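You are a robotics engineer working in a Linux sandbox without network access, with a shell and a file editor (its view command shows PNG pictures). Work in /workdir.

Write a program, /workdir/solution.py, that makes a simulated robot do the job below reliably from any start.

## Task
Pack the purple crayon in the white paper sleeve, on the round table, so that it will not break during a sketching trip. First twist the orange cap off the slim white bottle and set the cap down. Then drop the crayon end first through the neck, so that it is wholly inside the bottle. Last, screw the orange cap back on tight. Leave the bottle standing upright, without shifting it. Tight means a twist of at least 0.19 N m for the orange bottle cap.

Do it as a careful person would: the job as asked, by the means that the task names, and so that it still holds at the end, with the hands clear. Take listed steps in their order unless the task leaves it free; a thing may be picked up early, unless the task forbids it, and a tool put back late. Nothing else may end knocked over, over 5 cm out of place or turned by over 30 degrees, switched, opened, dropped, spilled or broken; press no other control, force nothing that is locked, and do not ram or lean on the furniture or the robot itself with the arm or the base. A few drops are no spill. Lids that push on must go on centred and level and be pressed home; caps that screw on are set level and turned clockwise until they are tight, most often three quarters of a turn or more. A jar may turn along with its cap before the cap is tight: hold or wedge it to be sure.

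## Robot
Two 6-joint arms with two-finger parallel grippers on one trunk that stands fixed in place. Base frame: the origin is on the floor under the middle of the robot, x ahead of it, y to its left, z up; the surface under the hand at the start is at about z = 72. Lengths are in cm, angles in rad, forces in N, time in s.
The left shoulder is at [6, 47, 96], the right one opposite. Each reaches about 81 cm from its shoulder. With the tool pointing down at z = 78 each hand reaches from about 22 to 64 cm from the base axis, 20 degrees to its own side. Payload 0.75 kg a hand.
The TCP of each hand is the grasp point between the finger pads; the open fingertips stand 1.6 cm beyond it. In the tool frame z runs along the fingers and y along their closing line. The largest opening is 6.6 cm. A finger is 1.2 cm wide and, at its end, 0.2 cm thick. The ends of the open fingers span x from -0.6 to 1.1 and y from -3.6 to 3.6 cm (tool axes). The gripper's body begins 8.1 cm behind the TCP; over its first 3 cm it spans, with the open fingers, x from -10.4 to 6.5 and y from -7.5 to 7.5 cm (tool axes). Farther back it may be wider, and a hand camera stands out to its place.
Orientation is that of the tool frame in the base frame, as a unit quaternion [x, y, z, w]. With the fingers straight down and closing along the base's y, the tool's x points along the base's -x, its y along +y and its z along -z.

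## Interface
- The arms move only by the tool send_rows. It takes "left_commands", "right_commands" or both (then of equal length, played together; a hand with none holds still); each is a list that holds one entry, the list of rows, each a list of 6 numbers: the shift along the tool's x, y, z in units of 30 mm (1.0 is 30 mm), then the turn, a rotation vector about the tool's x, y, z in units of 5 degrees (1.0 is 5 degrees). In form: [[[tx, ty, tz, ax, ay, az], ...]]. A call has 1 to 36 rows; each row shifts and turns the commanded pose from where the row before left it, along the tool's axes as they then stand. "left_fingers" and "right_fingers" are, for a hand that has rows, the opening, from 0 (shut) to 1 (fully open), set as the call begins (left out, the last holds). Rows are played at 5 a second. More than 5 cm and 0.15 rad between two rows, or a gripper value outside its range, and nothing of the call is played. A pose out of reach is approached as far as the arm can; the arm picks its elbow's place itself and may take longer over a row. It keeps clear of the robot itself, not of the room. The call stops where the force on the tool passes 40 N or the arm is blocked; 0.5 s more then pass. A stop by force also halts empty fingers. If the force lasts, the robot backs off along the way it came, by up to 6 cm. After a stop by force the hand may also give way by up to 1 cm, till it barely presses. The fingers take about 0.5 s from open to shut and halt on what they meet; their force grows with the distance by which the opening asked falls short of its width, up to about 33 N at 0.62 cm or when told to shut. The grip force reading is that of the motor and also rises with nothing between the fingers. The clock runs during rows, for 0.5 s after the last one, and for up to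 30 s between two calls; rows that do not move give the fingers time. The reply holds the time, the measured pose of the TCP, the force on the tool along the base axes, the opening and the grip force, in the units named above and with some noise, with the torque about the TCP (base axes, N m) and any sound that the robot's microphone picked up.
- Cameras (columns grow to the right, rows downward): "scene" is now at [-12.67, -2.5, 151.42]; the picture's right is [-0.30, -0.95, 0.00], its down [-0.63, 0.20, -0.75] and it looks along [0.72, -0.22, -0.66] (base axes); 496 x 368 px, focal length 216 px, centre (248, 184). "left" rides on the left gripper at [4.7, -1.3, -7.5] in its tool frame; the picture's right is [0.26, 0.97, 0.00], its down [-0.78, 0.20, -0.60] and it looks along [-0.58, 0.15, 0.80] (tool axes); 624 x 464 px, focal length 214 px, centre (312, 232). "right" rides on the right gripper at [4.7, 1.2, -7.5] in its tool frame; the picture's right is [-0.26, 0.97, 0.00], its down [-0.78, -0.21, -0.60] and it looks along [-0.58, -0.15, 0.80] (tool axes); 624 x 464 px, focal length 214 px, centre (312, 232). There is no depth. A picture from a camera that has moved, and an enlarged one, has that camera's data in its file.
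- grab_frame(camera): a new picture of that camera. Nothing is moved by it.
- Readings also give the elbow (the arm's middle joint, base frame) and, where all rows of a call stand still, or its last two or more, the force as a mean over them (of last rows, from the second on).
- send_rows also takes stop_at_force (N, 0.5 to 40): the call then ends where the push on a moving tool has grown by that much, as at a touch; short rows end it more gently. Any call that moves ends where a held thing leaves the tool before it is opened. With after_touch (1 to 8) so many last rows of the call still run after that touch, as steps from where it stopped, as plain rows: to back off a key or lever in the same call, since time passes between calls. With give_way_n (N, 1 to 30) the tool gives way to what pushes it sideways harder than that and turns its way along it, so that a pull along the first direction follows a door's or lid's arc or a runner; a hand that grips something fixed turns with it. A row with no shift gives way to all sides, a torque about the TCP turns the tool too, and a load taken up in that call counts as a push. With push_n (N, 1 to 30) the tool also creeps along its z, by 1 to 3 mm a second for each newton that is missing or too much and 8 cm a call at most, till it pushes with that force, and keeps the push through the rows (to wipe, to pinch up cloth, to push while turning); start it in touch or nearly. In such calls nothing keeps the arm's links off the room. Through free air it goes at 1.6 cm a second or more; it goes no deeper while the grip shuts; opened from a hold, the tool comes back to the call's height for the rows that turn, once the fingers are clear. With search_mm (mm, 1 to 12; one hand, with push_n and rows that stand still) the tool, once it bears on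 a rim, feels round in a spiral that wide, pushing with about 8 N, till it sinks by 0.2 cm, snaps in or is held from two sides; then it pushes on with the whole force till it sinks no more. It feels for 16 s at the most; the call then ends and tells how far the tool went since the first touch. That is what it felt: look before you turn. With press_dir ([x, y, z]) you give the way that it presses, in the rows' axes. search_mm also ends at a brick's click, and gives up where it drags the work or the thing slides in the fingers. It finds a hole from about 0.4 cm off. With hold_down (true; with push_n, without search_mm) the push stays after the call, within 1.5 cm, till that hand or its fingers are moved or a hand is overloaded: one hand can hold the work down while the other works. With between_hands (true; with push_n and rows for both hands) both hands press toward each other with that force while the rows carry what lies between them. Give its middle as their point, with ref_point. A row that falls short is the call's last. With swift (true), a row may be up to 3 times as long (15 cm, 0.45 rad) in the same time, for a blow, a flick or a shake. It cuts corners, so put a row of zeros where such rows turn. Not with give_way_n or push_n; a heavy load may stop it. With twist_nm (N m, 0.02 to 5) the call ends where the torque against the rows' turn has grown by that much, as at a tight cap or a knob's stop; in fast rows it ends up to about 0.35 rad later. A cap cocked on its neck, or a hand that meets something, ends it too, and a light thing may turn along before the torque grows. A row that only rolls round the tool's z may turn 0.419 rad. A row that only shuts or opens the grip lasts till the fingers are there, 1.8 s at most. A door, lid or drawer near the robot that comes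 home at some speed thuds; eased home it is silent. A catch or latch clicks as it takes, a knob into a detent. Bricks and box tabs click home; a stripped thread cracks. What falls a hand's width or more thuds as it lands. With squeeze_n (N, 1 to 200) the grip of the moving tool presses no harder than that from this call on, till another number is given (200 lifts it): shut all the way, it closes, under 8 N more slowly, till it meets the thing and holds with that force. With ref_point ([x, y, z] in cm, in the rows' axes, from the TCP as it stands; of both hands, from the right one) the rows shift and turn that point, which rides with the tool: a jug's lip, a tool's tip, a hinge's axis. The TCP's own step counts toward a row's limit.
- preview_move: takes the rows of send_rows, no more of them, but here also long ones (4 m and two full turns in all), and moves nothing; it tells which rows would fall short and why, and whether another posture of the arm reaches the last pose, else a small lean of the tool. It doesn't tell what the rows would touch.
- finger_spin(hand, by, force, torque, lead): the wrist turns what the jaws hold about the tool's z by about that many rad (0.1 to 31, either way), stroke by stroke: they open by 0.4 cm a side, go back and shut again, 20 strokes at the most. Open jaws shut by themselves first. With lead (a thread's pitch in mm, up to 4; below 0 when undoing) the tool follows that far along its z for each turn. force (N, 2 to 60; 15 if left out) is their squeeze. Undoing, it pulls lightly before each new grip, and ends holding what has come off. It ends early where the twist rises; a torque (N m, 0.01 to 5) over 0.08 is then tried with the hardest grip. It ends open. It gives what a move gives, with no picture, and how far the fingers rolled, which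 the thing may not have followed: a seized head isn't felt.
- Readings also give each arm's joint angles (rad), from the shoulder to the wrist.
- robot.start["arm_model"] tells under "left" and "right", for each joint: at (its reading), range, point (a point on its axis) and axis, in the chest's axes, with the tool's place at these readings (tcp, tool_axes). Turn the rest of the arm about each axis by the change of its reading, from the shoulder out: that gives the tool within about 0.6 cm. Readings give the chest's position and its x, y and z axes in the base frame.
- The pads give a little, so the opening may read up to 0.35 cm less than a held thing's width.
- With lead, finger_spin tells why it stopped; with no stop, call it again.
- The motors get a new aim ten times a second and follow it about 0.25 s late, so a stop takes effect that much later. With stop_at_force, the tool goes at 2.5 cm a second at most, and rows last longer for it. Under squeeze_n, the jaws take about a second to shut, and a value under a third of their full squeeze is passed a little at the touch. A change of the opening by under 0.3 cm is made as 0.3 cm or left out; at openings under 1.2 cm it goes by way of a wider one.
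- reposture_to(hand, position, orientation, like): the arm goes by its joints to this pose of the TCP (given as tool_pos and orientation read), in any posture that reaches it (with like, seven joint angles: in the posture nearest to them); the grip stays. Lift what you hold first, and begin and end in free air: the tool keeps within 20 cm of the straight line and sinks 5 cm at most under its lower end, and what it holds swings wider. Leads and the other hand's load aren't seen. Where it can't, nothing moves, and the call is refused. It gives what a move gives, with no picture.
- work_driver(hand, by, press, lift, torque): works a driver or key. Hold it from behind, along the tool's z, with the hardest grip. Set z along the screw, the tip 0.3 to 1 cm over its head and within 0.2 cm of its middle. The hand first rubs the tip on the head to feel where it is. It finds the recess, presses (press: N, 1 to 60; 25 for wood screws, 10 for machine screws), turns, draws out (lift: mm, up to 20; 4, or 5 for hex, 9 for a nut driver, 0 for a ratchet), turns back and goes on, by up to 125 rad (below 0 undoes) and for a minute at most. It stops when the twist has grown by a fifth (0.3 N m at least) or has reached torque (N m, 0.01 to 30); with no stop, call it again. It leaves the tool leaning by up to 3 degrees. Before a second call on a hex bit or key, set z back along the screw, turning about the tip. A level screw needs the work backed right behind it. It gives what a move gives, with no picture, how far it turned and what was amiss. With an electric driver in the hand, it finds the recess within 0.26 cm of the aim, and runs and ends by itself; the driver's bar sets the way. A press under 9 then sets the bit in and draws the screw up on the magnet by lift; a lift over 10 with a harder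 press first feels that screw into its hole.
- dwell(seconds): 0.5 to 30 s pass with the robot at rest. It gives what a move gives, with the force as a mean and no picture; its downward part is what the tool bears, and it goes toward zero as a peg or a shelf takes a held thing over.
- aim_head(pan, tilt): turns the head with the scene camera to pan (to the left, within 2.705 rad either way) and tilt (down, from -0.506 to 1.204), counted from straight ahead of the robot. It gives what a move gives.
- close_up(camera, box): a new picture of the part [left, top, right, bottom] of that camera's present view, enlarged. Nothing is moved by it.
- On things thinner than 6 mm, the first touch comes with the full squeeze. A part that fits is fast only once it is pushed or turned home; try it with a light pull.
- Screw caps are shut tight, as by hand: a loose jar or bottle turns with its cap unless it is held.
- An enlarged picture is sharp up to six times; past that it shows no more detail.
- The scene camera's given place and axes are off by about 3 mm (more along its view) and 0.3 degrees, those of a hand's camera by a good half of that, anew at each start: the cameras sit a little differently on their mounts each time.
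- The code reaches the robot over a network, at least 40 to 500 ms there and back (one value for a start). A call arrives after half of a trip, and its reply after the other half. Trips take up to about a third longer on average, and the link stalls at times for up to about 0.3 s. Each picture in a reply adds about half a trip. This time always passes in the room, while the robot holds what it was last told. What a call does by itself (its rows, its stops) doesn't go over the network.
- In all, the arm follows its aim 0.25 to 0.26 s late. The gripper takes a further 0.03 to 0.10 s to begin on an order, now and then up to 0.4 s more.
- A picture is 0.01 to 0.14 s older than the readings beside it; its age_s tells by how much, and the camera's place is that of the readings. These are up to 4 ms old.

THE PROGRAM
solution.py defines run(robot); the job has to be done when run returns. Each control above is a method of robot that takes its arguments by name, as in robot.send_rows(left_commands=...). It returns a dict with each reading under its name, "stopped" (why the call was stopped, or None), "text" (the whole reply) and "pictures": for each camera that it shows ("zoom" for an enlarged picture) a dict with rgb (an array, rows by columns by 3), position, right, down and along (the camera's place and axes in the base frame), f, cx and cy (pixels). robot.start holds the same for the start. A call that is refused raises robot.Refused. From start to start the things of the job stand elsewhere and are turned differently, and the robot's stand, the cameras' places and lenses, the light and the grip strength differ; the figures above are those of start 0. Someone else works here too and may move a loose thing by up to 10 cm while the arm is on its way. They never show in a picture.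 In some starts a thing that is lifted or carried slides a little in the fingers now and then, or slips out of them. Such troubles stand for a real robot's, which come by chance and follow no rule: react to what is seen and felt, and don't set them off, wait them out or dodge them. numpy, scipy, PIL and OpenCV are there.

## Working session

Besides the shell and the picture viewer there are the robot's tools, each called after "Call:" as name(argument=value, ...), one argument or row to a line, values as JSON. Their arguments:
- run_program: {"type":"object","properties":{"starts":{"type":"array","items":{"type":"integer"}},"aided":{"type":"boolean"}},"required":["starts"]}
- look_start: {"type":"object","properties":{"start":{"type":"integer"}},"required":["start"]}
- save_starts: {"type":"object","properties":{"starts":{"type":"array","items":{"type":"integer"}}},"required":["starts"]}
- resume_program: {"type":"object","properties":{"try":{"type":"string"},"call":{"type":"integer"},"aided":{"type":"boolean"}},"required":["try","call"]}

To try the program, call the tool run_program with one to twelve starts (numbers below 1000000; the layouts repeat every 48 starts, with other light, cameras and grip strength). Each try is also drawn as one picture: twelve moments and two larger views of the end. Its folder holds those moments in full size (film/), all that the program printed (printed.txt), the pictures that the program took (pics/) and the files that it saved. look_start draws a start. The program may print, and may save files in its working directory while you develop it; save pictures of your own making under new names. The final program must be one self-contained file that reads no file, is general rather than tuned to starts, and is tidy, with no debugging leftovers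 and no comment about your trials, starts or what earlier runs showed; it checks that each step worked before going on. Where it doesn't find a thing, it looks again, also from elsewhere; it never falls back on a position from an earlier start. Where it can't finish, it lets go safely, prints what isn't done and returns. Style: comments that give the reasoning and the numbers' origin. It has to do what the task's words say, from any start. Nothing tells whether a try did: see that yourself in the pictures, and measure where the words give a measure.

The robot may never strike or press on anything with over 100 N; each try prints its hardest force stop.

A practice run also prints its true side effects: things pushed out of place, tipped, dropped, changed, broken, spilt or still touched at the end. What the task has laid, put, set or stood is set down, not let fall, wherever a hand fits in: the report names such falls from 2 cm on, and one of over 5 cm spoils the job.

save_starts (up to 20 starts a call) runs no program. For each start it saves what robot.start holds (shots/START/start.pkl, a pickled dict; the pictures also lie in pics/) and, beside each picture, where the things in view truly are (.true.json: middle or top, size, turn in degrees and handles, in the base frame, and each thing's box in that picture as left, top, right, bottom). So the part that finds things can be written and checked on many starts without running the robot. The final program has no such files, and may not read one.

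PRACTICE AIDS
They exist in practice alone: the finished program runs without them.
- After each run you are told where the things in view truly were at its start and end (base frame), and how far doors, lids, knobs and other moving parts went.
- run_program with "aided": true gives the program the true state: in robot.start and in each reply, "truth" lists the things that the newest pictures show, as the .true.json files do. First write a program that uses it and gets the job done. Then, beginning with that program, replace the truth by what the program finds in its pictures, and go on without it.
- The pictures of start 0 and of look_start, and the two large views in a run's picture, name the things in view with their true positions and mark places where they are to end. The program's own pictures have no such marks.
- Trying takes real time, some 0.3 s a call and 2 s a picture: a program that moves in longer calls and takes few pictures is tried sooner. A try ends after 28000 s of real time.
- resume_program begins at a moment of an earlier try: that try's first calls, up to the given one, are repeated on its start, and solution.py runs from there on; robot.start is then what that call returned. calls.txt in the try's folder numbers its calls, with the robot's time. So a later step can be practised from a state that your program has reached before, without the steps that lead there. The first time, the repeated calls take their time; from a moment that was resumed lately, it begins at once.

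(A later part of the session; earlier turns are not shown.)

```bash
cd /workdir && cat src/a_head.py src/b_*.py
```

```text
"""Pack the purple crayon in the slim white bottle: cap off, crayon in, cap on tight.

One hand holds the bottle from the side while the other turns the cap from above, with its last
joint alone. Both hands have to reach the bottle for that, since it turns along unless it is held.
Where they do not, the bottle is carried to the nearest place where they do, and put back last.

The arms are soft and their readings are off by degrees, while the cap has only 0.2 cm of play on
the neck. So each arm first learns its errors by looking at the bottle, its commands allow for sag
and friction, and every close fit is measured with a hand's camera. Bottle, cap and crayon are
round about one axis, so one outline fit finds them all.

Each step begins by clearing the hands and looking anew; one that goes wrong is simply begun again.
Lengths are in cm, forces in N, torques in N m, angles in rad unless they are said to be degrees.
"""
from collections import namedtuple
from functools import cache
from itertools import product

import cv2
import numpy as np
from scipy.optimize import least_squares
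from scipy.spatial import cKDTree
from scipy.spatial.distance import cdist
from scipy.spatial.transform import Rotation

norm = np.linalg.norm
UP = np.array([0.0, 0.0, 1.0])
TABLE = 72.0   # the table's height, from the task

# The things' profiles as (length along the axis, radius), measured in enlarged pictures.
BODY = np.array([(0, 1.35), (0.15, 1.5), (12.2, 1.5), (13.2, 1.1)])
NECK = np.array([(13.2, 1.1), (15.0, 1.1)])
CAP = np.array([(0, 1.55), (2.3, 1.55), (2.4, 1.45)])
BUTT = np.array([(0, 0.4), (0.5, 0.4)])
SLEEVE = np.array([(0.5, 0.425), (7.45, 0.425)])
POINT = np.array([(7.45, 0.4), (7.8, 0.4), (9.2, 0.16)])
CAP_SEAT, RIM = 13.4, 15.0   # the tight cap's lower edge and the neck's rim, over the bottle's foot
BOTTLE_WIDTH, CAP_WIDTH = 3.0, 3.1
CRAYON_LENGTH, CRAYON_RADIUS = 9.2, 0.42


# ---------------------------------------------------------------- geometry

def unit(v):
    return np.asarray(v, float) / norm(v)


def turn(rotvec):
    return cv2.Rodrigues(np.asarray(rotvec, float))[0]


def rotvec(matrix):
    return Rotation.from_matrix(matrix).as_rotvec()


def about_z(a):
    return np.array([[np.cos(a), -np.sin(a), 0], [np.sin(a), np.cos(a), 0], [0, 0, 1]])


def about_y(a):
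    return np.array([[np.cos(a), 0, np.sin(a)], [0, 1, 0], [-np.sin(a), 0, np.cos(a)]])


def frame(z, x):
    """Axes (as columns) with z as given and x as near to the given one as can be."""
    z = unit(z)
    x = unit(x - z * np.dot(x, z))
    return np.column_stack([x, np.cross(z, x), z])


def square_to(axis):
    """Two unit vectors square to the axis and to each other."""
    return frame(axis, np.eye(3)[np.argmin(np.abs(axis))]).T[:2]


def bend(a, b):
    """The smallest rotation that takes direction a to direction b."""
    cross = np.cross(unit(a), unit(b))
    return turn(cross / max(norm(cross), 1e-9) * np.arctan2(norm(cross), unit(a) @ unit(b)))


def degrees_between(a, b):
    return np.degrees(np.arccos(np.clip(unit(a) @ unit(b), -1, 1)))


def around(middle, radius, step):
    """A square grid of places on the table."""
    grid = np.mgrid[-radius:radius:step, -radius:radius:step].reshape(2, -1).T
    return np.insert(middle[:2] + grid, 2, TABLE, axis=1)


def rings(base, axis, profile, count=72):
    """Points on the surface that a profile sweeps about its axis."""
    phi = np.arange(count) * 2 * np.pi / count
    circle = np.column_stack([np.cos(phi), np.sin(phi)]) @ square_to(axis)
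    return np.vstack([base + s * axis + r * circle for s, r in profile])


def bottle_points(foot):
    return rings(foot, UP, [(0, 1.5), (16, 1.5)], 8)


def crayon_ends(base, axis):
    return base + np.outer([0, CRAYON_LENGTH], axis)


def crayon_middle(crayon):
    return crayon.base + crayon.axis * CRAYON_LENGTH / 2


# ---------------------------------------------------------------- pictures

# A fitted pose; for each part, the share of its outline that lies on an edge; the pose's covariance.
Seen = namedtuple("Seen", "base axis share doubt")


class View:
    """A picture with its pinhole camera."""

    def __init__(self, picture):
        self.rgb = np.asarray(picture["rgb"], np.float32)
        self.eye = np.asarray(picture["position"], float)
        self.axes = np.array([picture["right"], picture["down"], picture["along"]], float)
        self.f = picture["f"]
        self.centre = np.array([picture["cx"], picture["cy"]]) - 0.5   # pixel centres are whole numbers
        self.size = np.array(self.rgb.shape[1::-1])
        self.given = None   # of a hand's camera: the joints, and its place and axes before any correction

    def pixel(self, points):
        local = (np.asarray(points) - self.eye) @ self.axes.T
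        return self.centre + self.f * local[..., :2] / np.maximum(local[..., 2:], 0.5)

    def ray(self, uv):
        flat = (np.asarray(uv) - self.centre) / self.f
        return np.concatenate([flat, np.ones_like(flat[..., :1])], -1) @ self.axes

    def meet(self, points, place, normal=UP):
        """Where the lines of sight through these points meet the plane through that place."""
        sight = points - self.eye
        return self.eye + sight * ((place - self.eye) @ normal / (sight @ normal))[..., None]

    def between(self, points, count=120):
        """Places along the way from each of these points to the camera."""
        return points[:, None] + np.linspace(0, 1, count)[:, None] * (self.eye - points)[:, None]

    def scale(self, point):
        """Pixels per cm at that point."""
        return self.f / max((point - self.eye) @ self.axes[2], 0.5)

    def holds(self, uv, margin=0):
        return np.all((uv >= margin) & (uv <= self.size - 1 - margin), -1)

    def sample(self, uv, image=None):
        image = self.rgb if image is None else image
        count = uv.size // 2
        sheet = np.resize(np.float32(uv), (count // 1024 + 1, 1024, 2))   # remap takes neither long nor empty maps
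        out = cv2.remap(image, sheet, None, cv2.INTER_LINEAR, borderMode=cv2.BORDER_REPLICATE)
        return out.reshape(-1, *image.shape[2:])[:count].reshape(uv.shape[:-1] + image.shape[2:])


# Colours are ratios of channels, so that sun and shade look alike; the added numbers tame the grain
# in the dark. Each is high on its thing and low on the blue cloth.

def pale(rgb):
    r, g, b = np.moveaxis(rgb, -1, 0)
    return np.minimum((r + 8) / (0.6 * g + 0.4 * b + 8), 1.1)


def orange(rgb):
    r, g, b = np.moveaxis(rgb, -1, 0)
    return np.clip((np.minimum(r, 2.0 * g) - b) / (r + 25), 0, 0.7)


def purple(rgb):
    r, g, b = np.moveaxis(rgb, -1, 0)
    return np.clip(np.minimum(r - 0.9 * g, b - np.maximum(g, 0.6 * r)) / (g + 30), -0.1, 0.3)


# A thing is a list of parts (profile, colour); the part that tells it from others comes first.
CAPPED = [(CAP + [CAP_SEAT, 0], orange), (BODY, pale)]
UNCAPPED = [(BODY, pale), (NECK, pale)]
LOOSE_CAP = [(CAP, orange)]
CRAYON = [(POINT, purple), (SLEEVE, pale), (BUTT, purple)]


def outline(view, base, axis, parts, hidden):
    """Points on the visible outline, 5 pixels apart: places, outward normals in the picture, part numbers.

    hidden(view, points), if given, tells which points something else covers.
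    """
    found = []
    for number, (profile, _) in enumerate(parts):
        points = rings(base, axis, profile)
        hull = cv2.convexHull(view.pixel(points).astype(np.float32), returnPoints=False)[:, 0]
        points = points[np.append(hull, hull[0])]
        side = np.diff(view.pixel(points), axis=0)
        length = np.maximum(norm(side, axis=1), 1e-6)
        ends = np.append(0, np.cumsum(length))
        at = np.linspace(0, ends[-1], min(int(ends[-1] / 5) + 1, 400), endpoint=False)
        i = np.searchsorted(ends, at, side="right") - 1
        share = (at - ends[i]) / length[i]
        depth = np.maximum((points - view.eye) @ view.axes[2], 0.5)
        share = share * depth[i] / (share * depth[i] + (1 - share) * depth[i + 1])   # undo the perspective
        place = points[i] + share[:, None] * (points[i + 1] - points[i])
        normal = np.column_stack([side[i, 1], -side[i, 0]]) / length[i, None]
        seen = view.holds(view.pixel(place), 4)
        if hidden is not None:
            seen &= ~hidden(view, place)
        # the thing's other parts cover a point where its line of sight passes through them
        sight = view.between(place, 150) - base
        height = sight @ axis
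        radius = norm(sight - height[..., None] * axis, axis=-1)
        for other, (shape, _) in enumerate(parts):
            if other != number:
                seen &= ~np.any(radius < np.interp(height, *shape.T, left=-1, right=-1) + 0.04, 1)
        found.append((place[seen], normal[seen], np.full(seen.sum(), number)))
    return [np.concatenate(column) for column in zip(*found)]


def find_edges(view, uv, normal, look, reach):
    """Along each normal: how far out the thing's colour ends, how clear that edge is, the colour inside it."""
    steps = np.arange(-int(reach) - 5, int(reach) + 6)
    tangent = normal[:, ::-1] * [-1, 1]
    strip = np.mean([view.sample(uv[:, None] + steps[:, None] * normal[:, None] + k * tangent[:, None])
                     for k in (-1.5, -0.5, 0.5, 1.5)], 0)
    inner = (strip[:, 2:-8] + strip[:, 3:-7]) / 2   # 2 to 3 pixels to either side, clear of the edge's blur
    outer = (strip[:, 7:-3] + strip[:, 8:-2]) / 2
    contrast = look(inner) - look(outer)
    if look is pale:
        # against the fingers or burnt-out cloth, white stands out by its brightness alone
        step = np.abs(np.log((inner.mean(-1) + 8) / (outer.mean(-1) + 8)))
        contrast = np.maximum(contrast, np.minimum(0.25 * step, 0.13) * (pale(inner) > 0.92))
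    slope = norm(strip[:, 6:-4] - strip[:, 4:-6], axis=-1)
    rows = np.arange(len(uv))
    score = np.maximum(contrast, 0) * np.sqrt(slope)
    best = np.argmax(score * (1 - 0.3 * (steps[5:-5] / max(reach, 1)) ** 2), 1)   # of like edges, the nearer
    # to a fraction of a pixel: the middle of the step from the inner to the outer colour
    change = (inner - outer)[rows, best]
    near = strip[rows[:, None], best[:, None] + np.arange(2, 9)]
    fall = np.maximum(-np.diff(np.einsum("nkc,nc->nk", near, change), axis=1), 0) ** 2 + 1e-9
    offset = steps[5:-5][best] + fall @ np.arange(-2.5, 3) / fall.sum(1)
    return offset, contrast[rows, best], inner[rows, best]


def fit(view, base, axis, parts, reach=0.6, free=(2.0, 2.0, 0.1), hidden=None):
    """Refine a thing's pose on its outline; None if too little of that is in sight.

    reach is how far (cm) edges are sought at first; it shrinks from round to round. free is how
    far the given pose may be wrong: sideways, in height and in direction.
    """
    base0, axis0 = base, axis
    prior = np.diag(1 / np.square([free[0], free[0], free[1], free[2], free[2]]))
    pixels = reach * view.scale(base + axis * np.mean([p[:, 0].mean() for p, _ in parts]))
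    for reach in np.maximum(pixels * np.array([1, 0.7, 0.4, 0.2, 0.1, 0.05]), 3):
        place, normal, part = outline(view, base, axis, parts, hidden)
        if len(place) < 10:
            return None
        uv = view.pixel(place)
        offset, weight = np.zeros((2, len(place)))
        for number, (_, look) in enumerate(parts):
            mine = part == number
            if mine.any():
                offset[mine], contrast, colour = find_edges(view, uv[mine], normal[mine], look, reach)
                bright = (colour[:, 0] > 0.4 * np.median(colour[:, 0])) | (look is purple)   # not a black finger
                weight[mine] = np.clip((contrast - 0.03) / 0.12, 0, 1) * bright
        across = square_to(axis)
        moves = [np.broadcast_to(e, place.shape) for e in np.eye(3)]
        moves += [np.outer((place - base) @ axis, e) - np.outer((place - base) @ e, axis) for e in across]
        jac = np.column_stack([np.sum((view.pixel(place + 1e-3 * m) - uv) * normal, 1) / 1e-3 for m in moves])
        back = np.append(base0 - base, across @ (axis0 - axis))
        step = np.zeros(5)
        # least squares, with an edge good to 2 pixels, and stray edges counting less and less
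        for width in np.geomspace(reach, max(reach / 6, 0.7), 8):
            w = weight / (1 + ((offset - jac @ step) / width) ** 2) ** 2
            info = jac.T @ (w[:, None] * jac) / 4 + prior
            step = np.linalg.solve(info, jac.T @ (w * offset) / 4 + prior @ back)
        base, axis = base + step[:3], unit(axis + step[3:] @ across)
    good = (weight > 0.3) & (np.abs(offset - jac @ step) < 1.5)
    share = np.array([good[part == k].mean() if np.any(part == k) else 0 for k in range(len(parts))])
    return Seen(base, axis, share, np.linalg.inv(info))


def snap(view, base, axis, parts, swing, hidden):
    """A first pose for the fit, where the camera may point wrong by that swing and be rolled by 0.1."""
    place, normal, part = outline(view, base, axis, parts, hidden)
    if len(place) < 10:
        return base, axis
    thin = slice(None, None, len(place) // 120 + 1)
    place, normal, part = place[thin], normal[thin], part[thin]
    middle = place.mean(0)
    blur = max(1.5, 0.2 * min(p[:, 1].max() for p, _ in parts) * view.scale(middle))
    slopes = []
    for _, look in parts:
        smooth = cv2.GaussianBlur(look(view.rgb).astype(np.float32), (0, 0), blur)
        slopes.append(np.dstack(np.gradient(smooth)[::-1]) * blur * 2.5)   # so scaled, an edge reads its contrast
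    along = unit(middle - view.eye)
    grid = np.arange(-swing, swing + 1e-6, max(blur / view.f, swing / 25))
    pairs = np.stack(np.meshgrid(grid, grid), -1).reshape(-1, 2)
    best = (-np.inf, None)
    for roll in np.linspace(-0.1, 0.1, 7):
        turns = Rotation.from_rotvec(pairs @ square_to(along) + roll * along).as_matrix()
        uv = view.pixel(view.eye + np.einsum("kij,nj->kni", turns, place - view.eye))
        score = np.zeros(len(turns))
        for number, slope in enumerate(slopes):
            mine = part == number
            if mine.any():
                edge = -np.sum(view.sample(uv[:, mine], slope) * normal[mine], -1)
                score += np.sum(np.clip(edge, -0.05, 0.2) * view.holds(uv[:, mine]), 1)
        score *= 1 - 0.1 * np.sum(pairs ** 2, 1) / swing ** 2
        if score.max() > best[0]:
            best = score.max(), turns[score.argmax()]
    return view.eye + best[1] @ (base - view.eye), best[1] @ axis


def stripes(view, parts, bases, axes):
    """For many poses at once: how much more each part has its colour than what lies to both its sides."""
    side = np.cross(axes, bases - view.eye)
    side /= norm(side, axis=1, keepdims=True)
    scores = []
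    for profile, look in parts:
        image = look(view.rgb).astype(np.float32)
        s = np.linspace(profile[0, 0] + 0.1, profile[-1, 0] - 0.1, 7)
        middle = bases[:, None] + s[:, None] * axes[:, None]
        out = np.interp(s, *profile.T)[:, None] * side[:, None]
        core = view.sample(view.pixel(middle), image)
        halves = [np.minimum(core, view.sample(view.pixel(middle + 0.5 * k * out), image))
                  - view.sample(view.pixel(middle + k * (1.2 * out + 0.35 * side[:, None])), image) for k in (-1, 1)]
        scores.append(np.clip(np.minimum(*halves), -0.1, 0.3).mean(1))
    return np.mean(scores, 0)


def search(view, parts, middle, radius, count):
    """The likeliest poses on the table round that place, 3 cm apart at least. The crayon lies, the rest stand."""
    lying = parts is CRAYON
    axes = [about_z(yaw)[:, 0] for yaw in np.radians(np.arange(0, 360, 3))] if lying else [UP]
    found = []
    for profile, look in [part for part in parts if part[1] is parts[0][1]]:
        # only poses that put the part's middle on a pixel of its colour are tried
        along = profile[:, 0].mean()
        seeds = around(middle, radius, 0.25) + (CRAYON_RADIUS if lying else along) * UP
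        seeds = seeds[view.holds(view.pixel(seeds))]
        column, row = view.pixel(seeds).round().astype(int).T
        seeds = seeds[look(view.rgb[row, column]) > (0.8 if look is pale else 0.12)]
        found += [np.hstack([seeds - along * axis, np.broadcast_to(axis, seeds.shape)]) for axis in axes]
    poses = np.vstack(found)
    if not len(poses):
        return []
    score = stripes(view, parts, poses[:, :3], poses[:, 3:])
    best = []
    while len(best) < count and score.max() > 0.05:
        pose = poses[score.argmax()]
        best.append((pose[:3], pose[3:]))
        score[norm(poses[:, :3] - pose[:3], axis=1) < 3] = 0
    return best


def locate(view, parts, middle, radius, rise=0.01, hidden=None):
    """The thing's pose on the table near that place, or None where no outline there bears it out.

    rise is how far the camera's height may be wrong.
    """
    lying = parts is CRAYON
    fits = [fit(view, base, axis, parts, 0.4 if lying else 1.2, (1.5, rise, 0.1 if lying else 0.03), hidden)
            for base, axis in search(view, parts, middle, radius, 2)]
    seen = max(filter(None, fits), key=lambda seen: seen.share.mean(), default=None)
    print('    locate', len(parts), seen and (seen.base.round(2), seen.share.round(2)))  # dbg
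    # the loose cap has only one part, and paint tubes share its colour: more of its outline has to fit
    if seen is None or seen.share.mean() < (0.72 if parts is LOOSE_CAP else 0.55) or seen.share[0] < 0.35:
        return None
    if lying:
        butt, tip = view.meet(crayon_ends(seen.base, seen.axis), seen.base)   # it lies level
        seen = seen._replace(base=butt, axis=unit(tip - butt))
    return seen


def locate_held(view, ends, pivot, hidden):
    """The hanging crayon's ends, as far as one picture tells; it may have slid, or swivelled about the pivot."""
    axis = unit(ends[1] - ends[0])
    facing = frame(axis, pivot - view.eye)[:, 0]
    slide, aside, swivel = np.mgrid[-3:3.1:0.15, -1.2:1.3:0.12, -0.6:0.61:0.03].reshape(3, -1, 1)
    spins = Rotation.from_rotvec(swivel * facing)
    bases = pivot + spins.apply(ends[0] - pivot + slide * axis + aside * np.cross(axis, facing))
    axes = spins.apply(axis)
    change = norm(np.hstack([slide, 2 * aside, 5 * swivel]), axis=1)
    best = np.argmax(stripes(view, CRAYON, bases, axes) - 0.01 * change)   # of like poses, the least changed
    seen = fit(view, bases[best], axes[best], CRAYON, 0.25, (0.3, 0.3, 0.05), hidden)
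    print('    held', np.hstack([slide, aside, swivel])[best].round(2), seen and seen.share.round(2))  # dbg
    if seen is None or seen.share.sum() < 1.0 and seen.share[1] < 0.55:
        return None
    # where neither end shows (one in the neck, one in a glare), nothing speaks for a slide
    back = (ends[0] - seen.base) @ seen.axis * (seen.share[::2].max() < 0.45)
    return crayon_ends(seen.base + back * seen.axis, seen.axis)


def crayon_inside(view, foot):
    """Whether a look down the neck shows the crayon's upper end: a faint circle of its width in the dark."""
    top = foot + (CRAYON_LENGTH - 0.5) * UP
    shade = cv2.GaussianBlur(np.log(view.rgb.mean(2) + 8), (0, 0), 1.5)
    slope = np.dstack(np.gradient(shade)[::-1])
    grid = np.mgrid[-1.2:1.2:0.025, -1.2:1.2:0.025, 0:1].reshape(3, -1).T
    middles = view.pixel(top + grid[norm(grid, axis=1) < 1.2])
    phi = np.arange(48) * np.pi / 24
    outward = np.column_stack([np.cos(phi), np.sin(phi)])
    scores = []
    for radius in np.arange(0.36, 0.44, 0.02) * view.scale(top):
        edge = view.sample(middles[:, None] + radius * outward, slope)
        across, along = np.sum(edge * outward, -1), np.sum(edge * outward[:, ::-1] * [-1, 1], -1)
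        scores.append(np.mean((np.abs(across) > 3 * np.abs(along)) & (np.abs(across) > 0.015), 1).max())
    print('    inside', np.round(scores, 2))  # dbg
    return max(scores) > 0.62   # grain and the neck's own, wider rings fit about half of such a circle at most
```

```bash
cd /workdir && cat src/c_arm.py src/d_room.py
```

```text
# ---------------------------------------------------------------- the arms

OPEN = 6.6    # the largest opening
TIP = 1.6     # how far the fingertips stand beyond the TCP
STILL = [0.0] * 6
# Joints that choose between the two wrist postures: bent down, or in line with the forearm.
WRIST_DOWN = np.array([0, 0, 2, 0, 1.4, 0])
WRIST_AHEAD = np.zeros(6)


def block(x, y, z):
    return list(product(*[np.linspace(low, high, int((high - low) / 2.6) + 2) for low, high in (x, y, z)]))


# Points on the hand, in the tool's axes: the body (a cross within the task's bounds), the wrist, and
# the open fingers, which are wedges that grow by 0.3 cm a cm.
HULL = np.array(block((-2.6, 2.6), (-7.5, 7.5), (-11.5, -7.5)) + block((-10.4, 6.5), (-2.3, 2.3), (-13, -8))
                + block((-3, 3), (-3, 3), (-24, -13))
                + [(x * (0.85 + 0.3 * d), y * (3.5 + 0.3 * d), TIP - d)
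                   for x in (-1, 0, 1) for y in (-1, 1) for d in (0, 2.3, 4.6, 7)])


class Trouble(Exception):
    """A step has not worked."""


class Link:
    """The robot's calls; keeps the newest readings."""

    def __init__(self, robot):
        self.robot = robot
        self.now = dict(robot.start)

    def __call__(self, name, **arguments):
        try:
            reply = getattr(self.robot, name)(**arguments)
        except self.robot.Refused as refusal:
            raise Trouble(f"{name} was refused: {refusal}") from None
        self.now.update({key: value for key, value in reply.items() if value is not None})
        return reply


def close_up(link, camera, whole, points, margin):
    """An enlarged picture (six times at most) that holds these points, with a margin (rad) round them."""
    uv = whole.pixel(points)
    low, high = uv.min(0) - margin * whole.f, uv.max(0) + margin * whole.f
    half = whole.size * np.clip(np.max((high - low) / whole.size), 1 / 6, 1) / 2
    middle = np.clip((low + high) / 2, half, whole.size - half)
    box = [int(round(v)) for v in np.append(middle - half, middle + half)]
    return View(link("close_up", camera=camera, box=box)["pictures"]["zoom"])


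class Chain:
    """An arm's geometry, from the robot's arm model: waist, shoulder, elbow and a wrist whose three axes meet."""

    LIVE = [0, 1, 3, 4, 5, 6]   # the third of the seven listed joints does not move

    def __init__(self, model, chest):
        points = np.array(model["point"] + [model["tcp"]]) + chest
        self.shoulder = points[1]
        self.upper, self.fore, self.nose = norm(np.diff(points[[1, 3, 5, 7]], axis=0), axis=1)
        upper = points[3] - points[1]
        # the upper arm is cranked: it leans by this much more than the shoulder reads
        self.kink = np.arctan2(upper @ np.cross(model["axis"][1], UP), upper[2]) - model["at"][1]
        mirror = np.sign(model["axis"][0][2])
        self.signs = np.array([mirror, 1, 1, mirror, 1, mirror])
        self.limits = np.sort(np.array(model["range"])[self.LIVE].T * self.signs, axis=0)

    def forward(self, q):
        waist = about_z(q[0])
        forearm = waist @ about_y(q[1] + q[2])
        axes = forearm @ about_z(q[3]) @ about_y(q[4]) @ about_z(q[5])
        elbow = self.shoulder + self.upper * waist @ about_y(q[1] + self.kink)[:, 2]
        return elbow + self.fore * forearm[:, 2] + self.nose * axes[:, 2], axes

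    def slack(self, place, axes):
        """How much farther from the shoulder the wrist could be."""
        return self.upper + self.fore - norm(place - self.nose * axes[:, 2] - self.shoulder)

    def inverse(self, place, axes):
        """Both wrist postures with the elbow up; none if the pose is out of reach."""
        wrist = place - self.nose * axes[:, 2] - self.shoulder
        span = norm(wrist)
        if not 5 < span < self.upper + self.fore - 0.05:
            return []
        uneven = (self.upper ** 2 - self.fore ** 2) / span
        up, down = np.arccos((span + uneven) / 2 / self.upper), np.arccos((span - uneven) / 2 / self.fore)
        yaw, lean = np.arctan2(wrist[1], wrist[0]), np.arccos(wrist[2] / span)
        rest = (about_z(yaw) @ about_y(lean + down)).T @ axes
        return [np.array([yaw, lean - up - self.kink, up + down + self.kink,
                          np.arctan2(s * rest[1, 2], s * rest[0, 2]), s * np.arccos(np.clip(rest[2, 2], -1, 1)),
                          np.arctan2(s * rest[2, 1], -s * rest[2, 0])]) for s in (1, -1)]


class Arm:
    """One arm. Poses (place, axes) are true ones, as far as its camera has shown; joint angles are read ones."""

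    def __init__(self, link, hand):
        self.link, self.hand = link, hand
        self.chain = Chain(link.now["arm_model"][hand], link.now["chest position"])
        self.shoulder = self.chain.shoulder
        self.errors = np.zeros(12)   # the joints' zeros; shift and turn of the camera on its mount
        self.sightings = []
        self.droop = np.zeros(6)     # what the joints have lately fallen short by, beyond their usual sag
        self.load = []               # points on what it carries, in the tool's axes
        self.rest = None             # the pose in which what it carries would rest on the table
        self.aim = self.chain.forward(self.joints)   # the commanded pose, from which rows count
        self.picture = link.now["pictures"][hand]
        place, axes = self.aim
        lens = View(self.picture)
        self.lens = axes.T @ (lens.eye - place), lens.axes @ axes

    def read(self, name):
        return self.link.now[f"{self.hand}_{name}"]

    @property
    def joints(self):
        """The encoders' steps of 1.5 mrad, refined with the finer reading of the tool's place."""
        q = np.array(self.read("joint angles"))[Chain.LIVE] * self.chain.signs
        place = self.chain.forward(q)[0]
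        jac = np.column_stack([(self.chain.forward(q + d)[0] - place) / 1e-4 for d in 1e-4 * np.eye(6)])
        return q + np.linalg.solve(jac.T @ jac + 200 * np.eye(6), jac.T @ (self.read("tool_pos") - place))

    def forward(self, q):
        return self.chain.forward(q + self.errors[:6])

    @property
    def pose(self):
        return self.forward(self.joints)

    def postures(self, place, axes, margin=0.0):
        """The joints for that pose that keep this margin from their stops."""
        found = [(q - self.errors[:6] + np.pi) % (2 * np.pi) - np.pi for q in self.chain.inverse(place, axes)]
        low, high = self.chain.limits
        return [q for q in found if np.all((q >= low + margin) & (q <= high - margin))]

    def nearest(self, place, axes, like, margin=0.0):
        return min(self.postures(place, axes, margin), key=lambda q: norm(q - like), default=None)

    def hull(self, place, axes):
        return place + np.vstack([HULL, *self.load]) @ axes.T

    def span(self, places):
        return norm(places[..., :2] - self.shoulder[:2], axis=-1)

    def outward(self, place):
        return unit((place - self.shoulder) * [1, 1, 0])

    def pitched(self, place, pitch):
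        """Tool axes pointing away from the shoulder and down by pitch degrees, the camera below."""
        out, a = self.outward(place), np.radians(pitch)
        return frame(out * np.cos(a) - UP * np.sin(a), -out * np.sin(a) - UP * np.cos(a))

    def over(self, place, axis, roll):
        """Tool axes pointing down along that axis, with the last joint at this angle."""
        q = self.nearest(place, bend(UP, axis) @ self.pitched(place, 90), WRIST_DOWN)
        if q is None:
            raise Trouble(f"the {self.hand} arm cannot reach down at {np.round(place, 1)}")
        return self.forward(np.append(q[:5], roll))[1]

    # --- the hand's camera

    def hides(self, view, points):
        """Which of these points the fingers cover in that view."""
        place, axes = self.pose
        x, y, z = np.moveaxis((view.between(points) - place) @ axes, -1, 0)
        wedge, out = 0.3 * (TIP - z), np.abs(y) - self.read("grip_width") / 2
        return np.any((z < TIP + 0.1) & (np.abs(x - 0.25) < 1.0 + wedge) & (out > -0.1) & (out < 0.5 + wedge), 1)

    def camera(self, q, eye, axes, errors):
        """The true place and axes of the camera from those that are given at these joints."""
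        (read, read_axes), (true, true_axes) = self.chain.forward(q), self.chain.forward(q + errors[:6])
        return (true + true_axes @ (read_axes.T @ (eye - read) + errors[6:9]),
                axes @ read_axes @ (true_axes @ turn(errors[9:])).T)

    def look(self, points, margin=0.08):
        """An enlarged picture of these points, with the camera's true pose."""
        q, whole = self.joints, View(self.picture)
        place, axes = self.chain.forward(q)
        whole.eye, whole.axes = self.camera(q, place + axes @ self.lens[0], self.lens[1] @ axes.T, self.errors)
        view = close_up(self.link, self.hand, whole, points, margin)
        view.given = self.joints, view.eye, view.axes
        view.eye, view.axes = self.camera(*view.given, self.errors)
        return view

    def learn(self, view, seen, foot):
        """Add a sighting of the upright bottle at a known place, and fit the errors to all sightings."""
        # beyond the picture's own doubt, play in the gears leaves about 1 mm and 0.2 degrees
        doubt = seen.doubt + np.diag(np.square([0.1, 0.1, 0.1, 0.0035, 0.0035]))
        self.sightings.append((view.given, view.axes @ (seen.base - view.eye), view.axes @ seen.axis, foot,
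                               square_to(seen.axis), np.linalg.cholesky(np.linalg.inv(doubt)).T))
        # the errors' sizes as the task gives them: degrees at the hand; 2 mm and 0.2 degrees for the camera
        usual = np.array([0.02, 0.025, 0.025, 0.05, 0.05, 0.05] + [0.2] * 3 + [0.004] * 3)

        def misses(scaled):
            out = [scaled]
            for given, base, axis, place, across, weight in self.sightings:
                eye, axes = self.camera(*given, scaled * usual)
                out.append(weight @ np.append(eye + base @ axes - place, across @ (axis @ axes - UP)))
            return np.concatenate(out)

        self.errors = least_squares(misses, self.errors / usual, loss="soft_l1", f_scale=2.0).x * usual

    # --- motion

    def band(self, q):
        """How far the command must lie from each joint before it slides: the middle and the half width.

        The middle is the sag under the links' weight, the half width the friction (both measured
        by turning each joint back and forth).
        """
        upper, fore = np.sin(q[1] + self.chain.kink), np.sin(q[1] + q[2])
        nose = self.chain.forward(q)[1][:, 2] @ about_z(q[0])[:, 0]
        sag = np.array([0, 0.021 * upper + 0.0075 * fore, 0.0066 * fore + 0.0014 * nose, 0, 0.0044 * nose, 0])
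        return self.droop - sag, np.array([0.003, 0.019, 0.006, 0.003, 0.004, 0.004])

    def rows_to(self, poses):
        """Rows (in units of 3 cm and 5 degrees) that lead the command through these read poses."""
        rows = []
        for place, axes in poses:
            start, start_axes = self.aim
            spin = rotvec(start_axes.T @ axes)
            count = int(max(norm(place - start) / 4.5, norm(spin) / 0.14)) + 1   # a row may be 5 cm and 0.15 rad
            for i in range(count):
                shift = (start_axes @ turn(spin * i / count)).T @ (place - start) / count
                rows.append([float(v) for v in np.append(shift / 3.0, np.degrees(spin / count) / 5.0)])
            self.aim = place, axes
        return rows

    def send(self, rows, fingers=None, **options):
        if fingers is not None:
            options[f"{self.hand}_fingers"] = float(np.clip(fingers / OPEN, 0, 1))
        for i in range(0, len(rows), 36):
            reply = self.link("send_rows", **{f"{self.hand}_commands": [rows[i:i + 36]]}, **options)
            if reply["stopped"]:
                self.halt(reply["stopped"])
            if "out of reach" in reply["text"]:
                raise Trouble(f"the {self.hand} arm fell short of its aim")

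    def halt(self, why):
        self.aim = self.chain.forward(self.joints)   # a stop sets the command to the measured pose
        raise Trouble(f"the {self.hand} arm was stopped: {why}")

    def open(self, width=OPEN):
        self.send([STILL] * 2, fingers=width)

    def grip(self, squeeze, width, spare=0.25):
        """Shut the fingers on a thing of that width."""
        self.send([STILL] * 6, fingers=0, squeeze_n=squeeze)
        if self.read("grip_width") > width:
            self.send([STILL] * 6)   # the gripper is late at times
        self.check_grip(width, spare)

    def check_grip(self, width, spare=0.25):
        """The pads give, and the thing may lie a little askew."""
        if not 0.7 * width - 0.1 < self.read("grip_width") < width + spare:
            raise Trouble(f"the {self.hand} fingers read {self.read('grip_width')} cm on a thing of {width} cm")

    def nudge(self, shift):
        """Move the command alone, as for a light lasting push."""
        self.send(self.rows_to([(self.aim[0] + shift, self.aim[1])]))

    def roll(self, by, rate, rise=0.0):
        """Turn the last joint alone, by rate rad a row at most, and rise meanwhile as a thread does."""
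        count = int(abs(by) / rate) + 1
        place, axes = self.aim
        self.aim = place - rise * axes[:, 2], axes @ about_z(by)
        row = [0.0, 0.0, float(-rise / count / 3.0), 0.0, 0.0, float(np.degrees(by / count) / 5.0)]
        self.send([row] * count + [STILL] * 2)

    def path(self, place, axes=None, step=2.0):
        """The joints along the straight way to that pose; None if it leaves the reach or flips the wrist."""
        path = [self.joints]
        start, start_axes = self.forward(path[0])
        spin = rotvec(start_axes.T @ axes) if axes is not None else np.zeros(3)
        count = int(max(norm(place - start) / step, norm(spin) / 0.1)) + 1
        for share in np.arange(1, count + 1) / count:
            path.append(self.nearest(start + share * (place - start), start_axes @ turn(share * spin), path[-1]))
            if path[-1] is None or np.abs(path[-1] - path[-2]).max() > 0.6:
                return None
        return path

    def line(self, place, axes=None, step=2.0, free=True):
        """Go straight, by that step a row. Only a move through free air tells of the droop.

        The command leads each joint by its friction, and at the end goes back to the middle of
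        the band, so that the arm neither creeps on nor presses.
        """
        path = self.path(place, axes, step)
        if path is None:
            raise Trouble(f"the {self.hand} arm has no straight way to {np.round(place, 1)}")
        aims, way = [], np.zeros(6)
        for before, q in zip(path, path[1:]):
            way = np.clip(way + (q - before) / 0.003, -1, 1)   # a joint that barely moves is barely led
            middle, half = self.band(q)
            if not aims:
                aims.append(before + middle + way * half)
            aims.append(q + middle + way * half)
        self.send(self.rows_to([self.chain.forward(q) for q in aims + [aims[-1], path[-1] + middle]]))
        if free:
            self.droop = np.clip(self.droop + 0.4 * np.clip(path[-1] - self.joints, -0.015, 0.015), -0.012, 0.012)

    def sink(self, place, axes):
        """Go down toward that pose, and tell whether something bears the tool before it is there.

        In free air the tool ends within 0.3 cm of its aim, and friction reads as up to 15 N. Height
        left over and upward force together pass the limit only on something firm.
        """
        self.line(place, axes, step=0.4, free=False)
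        print('    sink', (self.pose[0] - place).round(2), self.read('contact_force'))  # dbg
        return self.pose[0][2] - place[2] + self.read("contact_force")[2] / 40 > 0.7

    def lower(self, place, axes):
        """Go down to where something stops the tool at about that place."""
        if not any(self.sink(place - depth * UP, axes) for depth in np.arange(0.4, 2.3, 0.3)):
            raise Trouble(f"nothing bears the {self.hand} tool at {np.round(place, 1)}")

    def settle(self, place, axes, within=0.15, tries=4, step=2.0):
        """Go straight, and again till the tool is there; its height scatters three times as much as the rest."""
        for _ in range(tries):
            self.line(place, axes, step)
            here, here_axes = self.pose
            miss = norm((here - place) * [1, 1, 0.35])
            print('    settle', self.hand, (here - place).round(2), np.degrees(rotvec(here_axes @ axes.T)).round(2))  # dbg
            if miss > 1.2:   # more than friction explains: do not push on
                raise Trouble(f"something keeps the {self.hand} tool {miss:.1f} cm off its aim")
            if miss < within and norm(rotvec(here_axes.T @ axes)) < 0.1 * within:
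                return

    def swing(self, goal):
        """Go by the joints. A swing that strays far from the straight line is refused, so it is cut in pieces."""
        start, stride, left = self.joints, 1.5, True
        while left:
            left = int(np.abs(goal - start)[:5].max() / stride)
            q = start + (goal - start) / (left + 1)
            place, axes = self.chain.forward(q + self.band(q)[0])
            try:
                stopped = self.link("reposture_to", hand=self.hand, position=[float(v) for v in place],
                                    orientation=[float(v) for v in Rotation.from_matrix(axes).as_quat()],
                                    like=[float(v) for v in np.insert(q * self.chain.signs, 2, 0.0)])["stopped"]
            except Trouble:
                print('   refused', start.round(2), q.round(2))  # dbg
                stride, left = np.abs(q - start)[:5].max() * 0.6, True
                if stride < 0.1:
                    raise
                continue
            start, self.aim = q, (place, axes)
            if stopped:
                self.halt(stopped)


# ---------------------------------------------------------------- the table

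class Scene:
    """The head's camera. Its picture of the bottle fixes the frame that both arms are calibrated to."""

    MIDDLE = np.array([46.0, 0.0, TABLE])   # of the stretch of table that the arms reach

    def __init__(self, link):
        self.link = link
        self.whole = View(link.now["pictures"]["scene"])
        self.bare = self.solid = None
        self.centre = self.MIDDLE

    def zoom(self, points, margin=0.02):
        return close_up(self.link, "scene", self.whole, np.asarray(points), margin)

    def find_near(self, parts, place, radius=11):
        """Look round that place; unless told otherwise, as far as someone may have moved the thing (10 cm)."""
        return locate(self.zoom([place + 4 * UP]), parts, place, radius)

    def find(self, parts, last=None):
        """Look where the thing was last, then over the table's middle, its sides and its far part."""
        seen = None if last is None else self.find_near(parts, last)
        if seen:
            return seen
        for shift in [(0, 0, 0), (0, -35, 0), (0, 35, 0), (20, 0, 0)]:
            view = self.zoom(self.MIDDLE + shift + list(product((-22, 22), (-34, 34), (0, 8))), 0)
            for base, axis in search(view, parts, self.MIDDLE, 50, 3):
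                seen = self.find_near(parts, base + (parts is CRAYON) * axis * CRAYON_LENGTH / 2, 7)
                if seen:
                    return seen
        return None

    def survey(self, known):
        """Map the bare cloth, and the room that things other than the known ones (point sets) may fill."""
        view = self.whole = View(self.link("grab_frame", camera="scene")["pictures"]["scene"])
        rgb = cv2.GaussianBlur(view.rgb, (0, 0), 0.8)
        cloth = np.uint8(pale(rgb) < np.interp(rgb[..., 1], (170, 245), (0.84, 1.02)))   # sunlit cloth burns out
        patches = cv2.morphologyEx(cloth, cv2.MORPH_OPEN, np.ones((3, 3)))
        _, labels, _, centres = cv2.connectedComponentsWithStats(patches)
        table = 1 + np.bincount(labels[view.size[1] // 3:].ravel())[1:].argmax()   # the largest patch near by
        top = cv2.fillConvexPoly(0 * cloth, cv2.convexHull(cv2.findNonZero(np.uint8(labels == table))), 1)
        self.bare = cv2.distanceTransform(top & cloth, cv2.DIST_L2, 5)
        self.centre = view.meet(view.eye + view.ray(centres[table]), TABLE * UP)
        for points in known:
            hull = cv2.convexHull(np.int32(view.pixel(points).round()))
            cv2.polylines(cv2.fillConvexPoly(cloth, hull, 1), [hull], True, 1, 6)
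        # a thing may stand wherever the cloth is hidden, and be as tall as no cloth shows behind it;
        # the table's ragged hem is left out, and nothing on it is taller than the brushes (27 cm)
        cells = around(self.MIDDLE, 45, 1.0)
        cells = cells[view.sample(view.pixel(cells), cv2.erode(top, np.ones((27, 27)))) > 0]
        columns = cells[:, None] + np.arange(28)[:, None] * UP
        filled = np.cumprod(view.sample(view.pixel(columns), np.float32(cloth)) < 0.5, 1) > 0
        self.solid = cKDTree(columns[filled & filled[:, 4:5]])   # under 4 cm: glints, or below the hand's body

    def room_at(self, places):
        """How far the cloth is bare round these places on the table."""
        uv = self.whole.pixel(places)
        return self.whole.sample(uv, self.bare) / self.whole.scale(self.MIDDLE) * self.whole.holds(uv)

    def gap(self, points):
        """The least distance from these points to the other things on the table, up to 5 cm."""
        if self.solid is None:
            return 5.0
        return min(self.solid.query(points, distance_upper_bound=5)[0].min(), 5.0)
```

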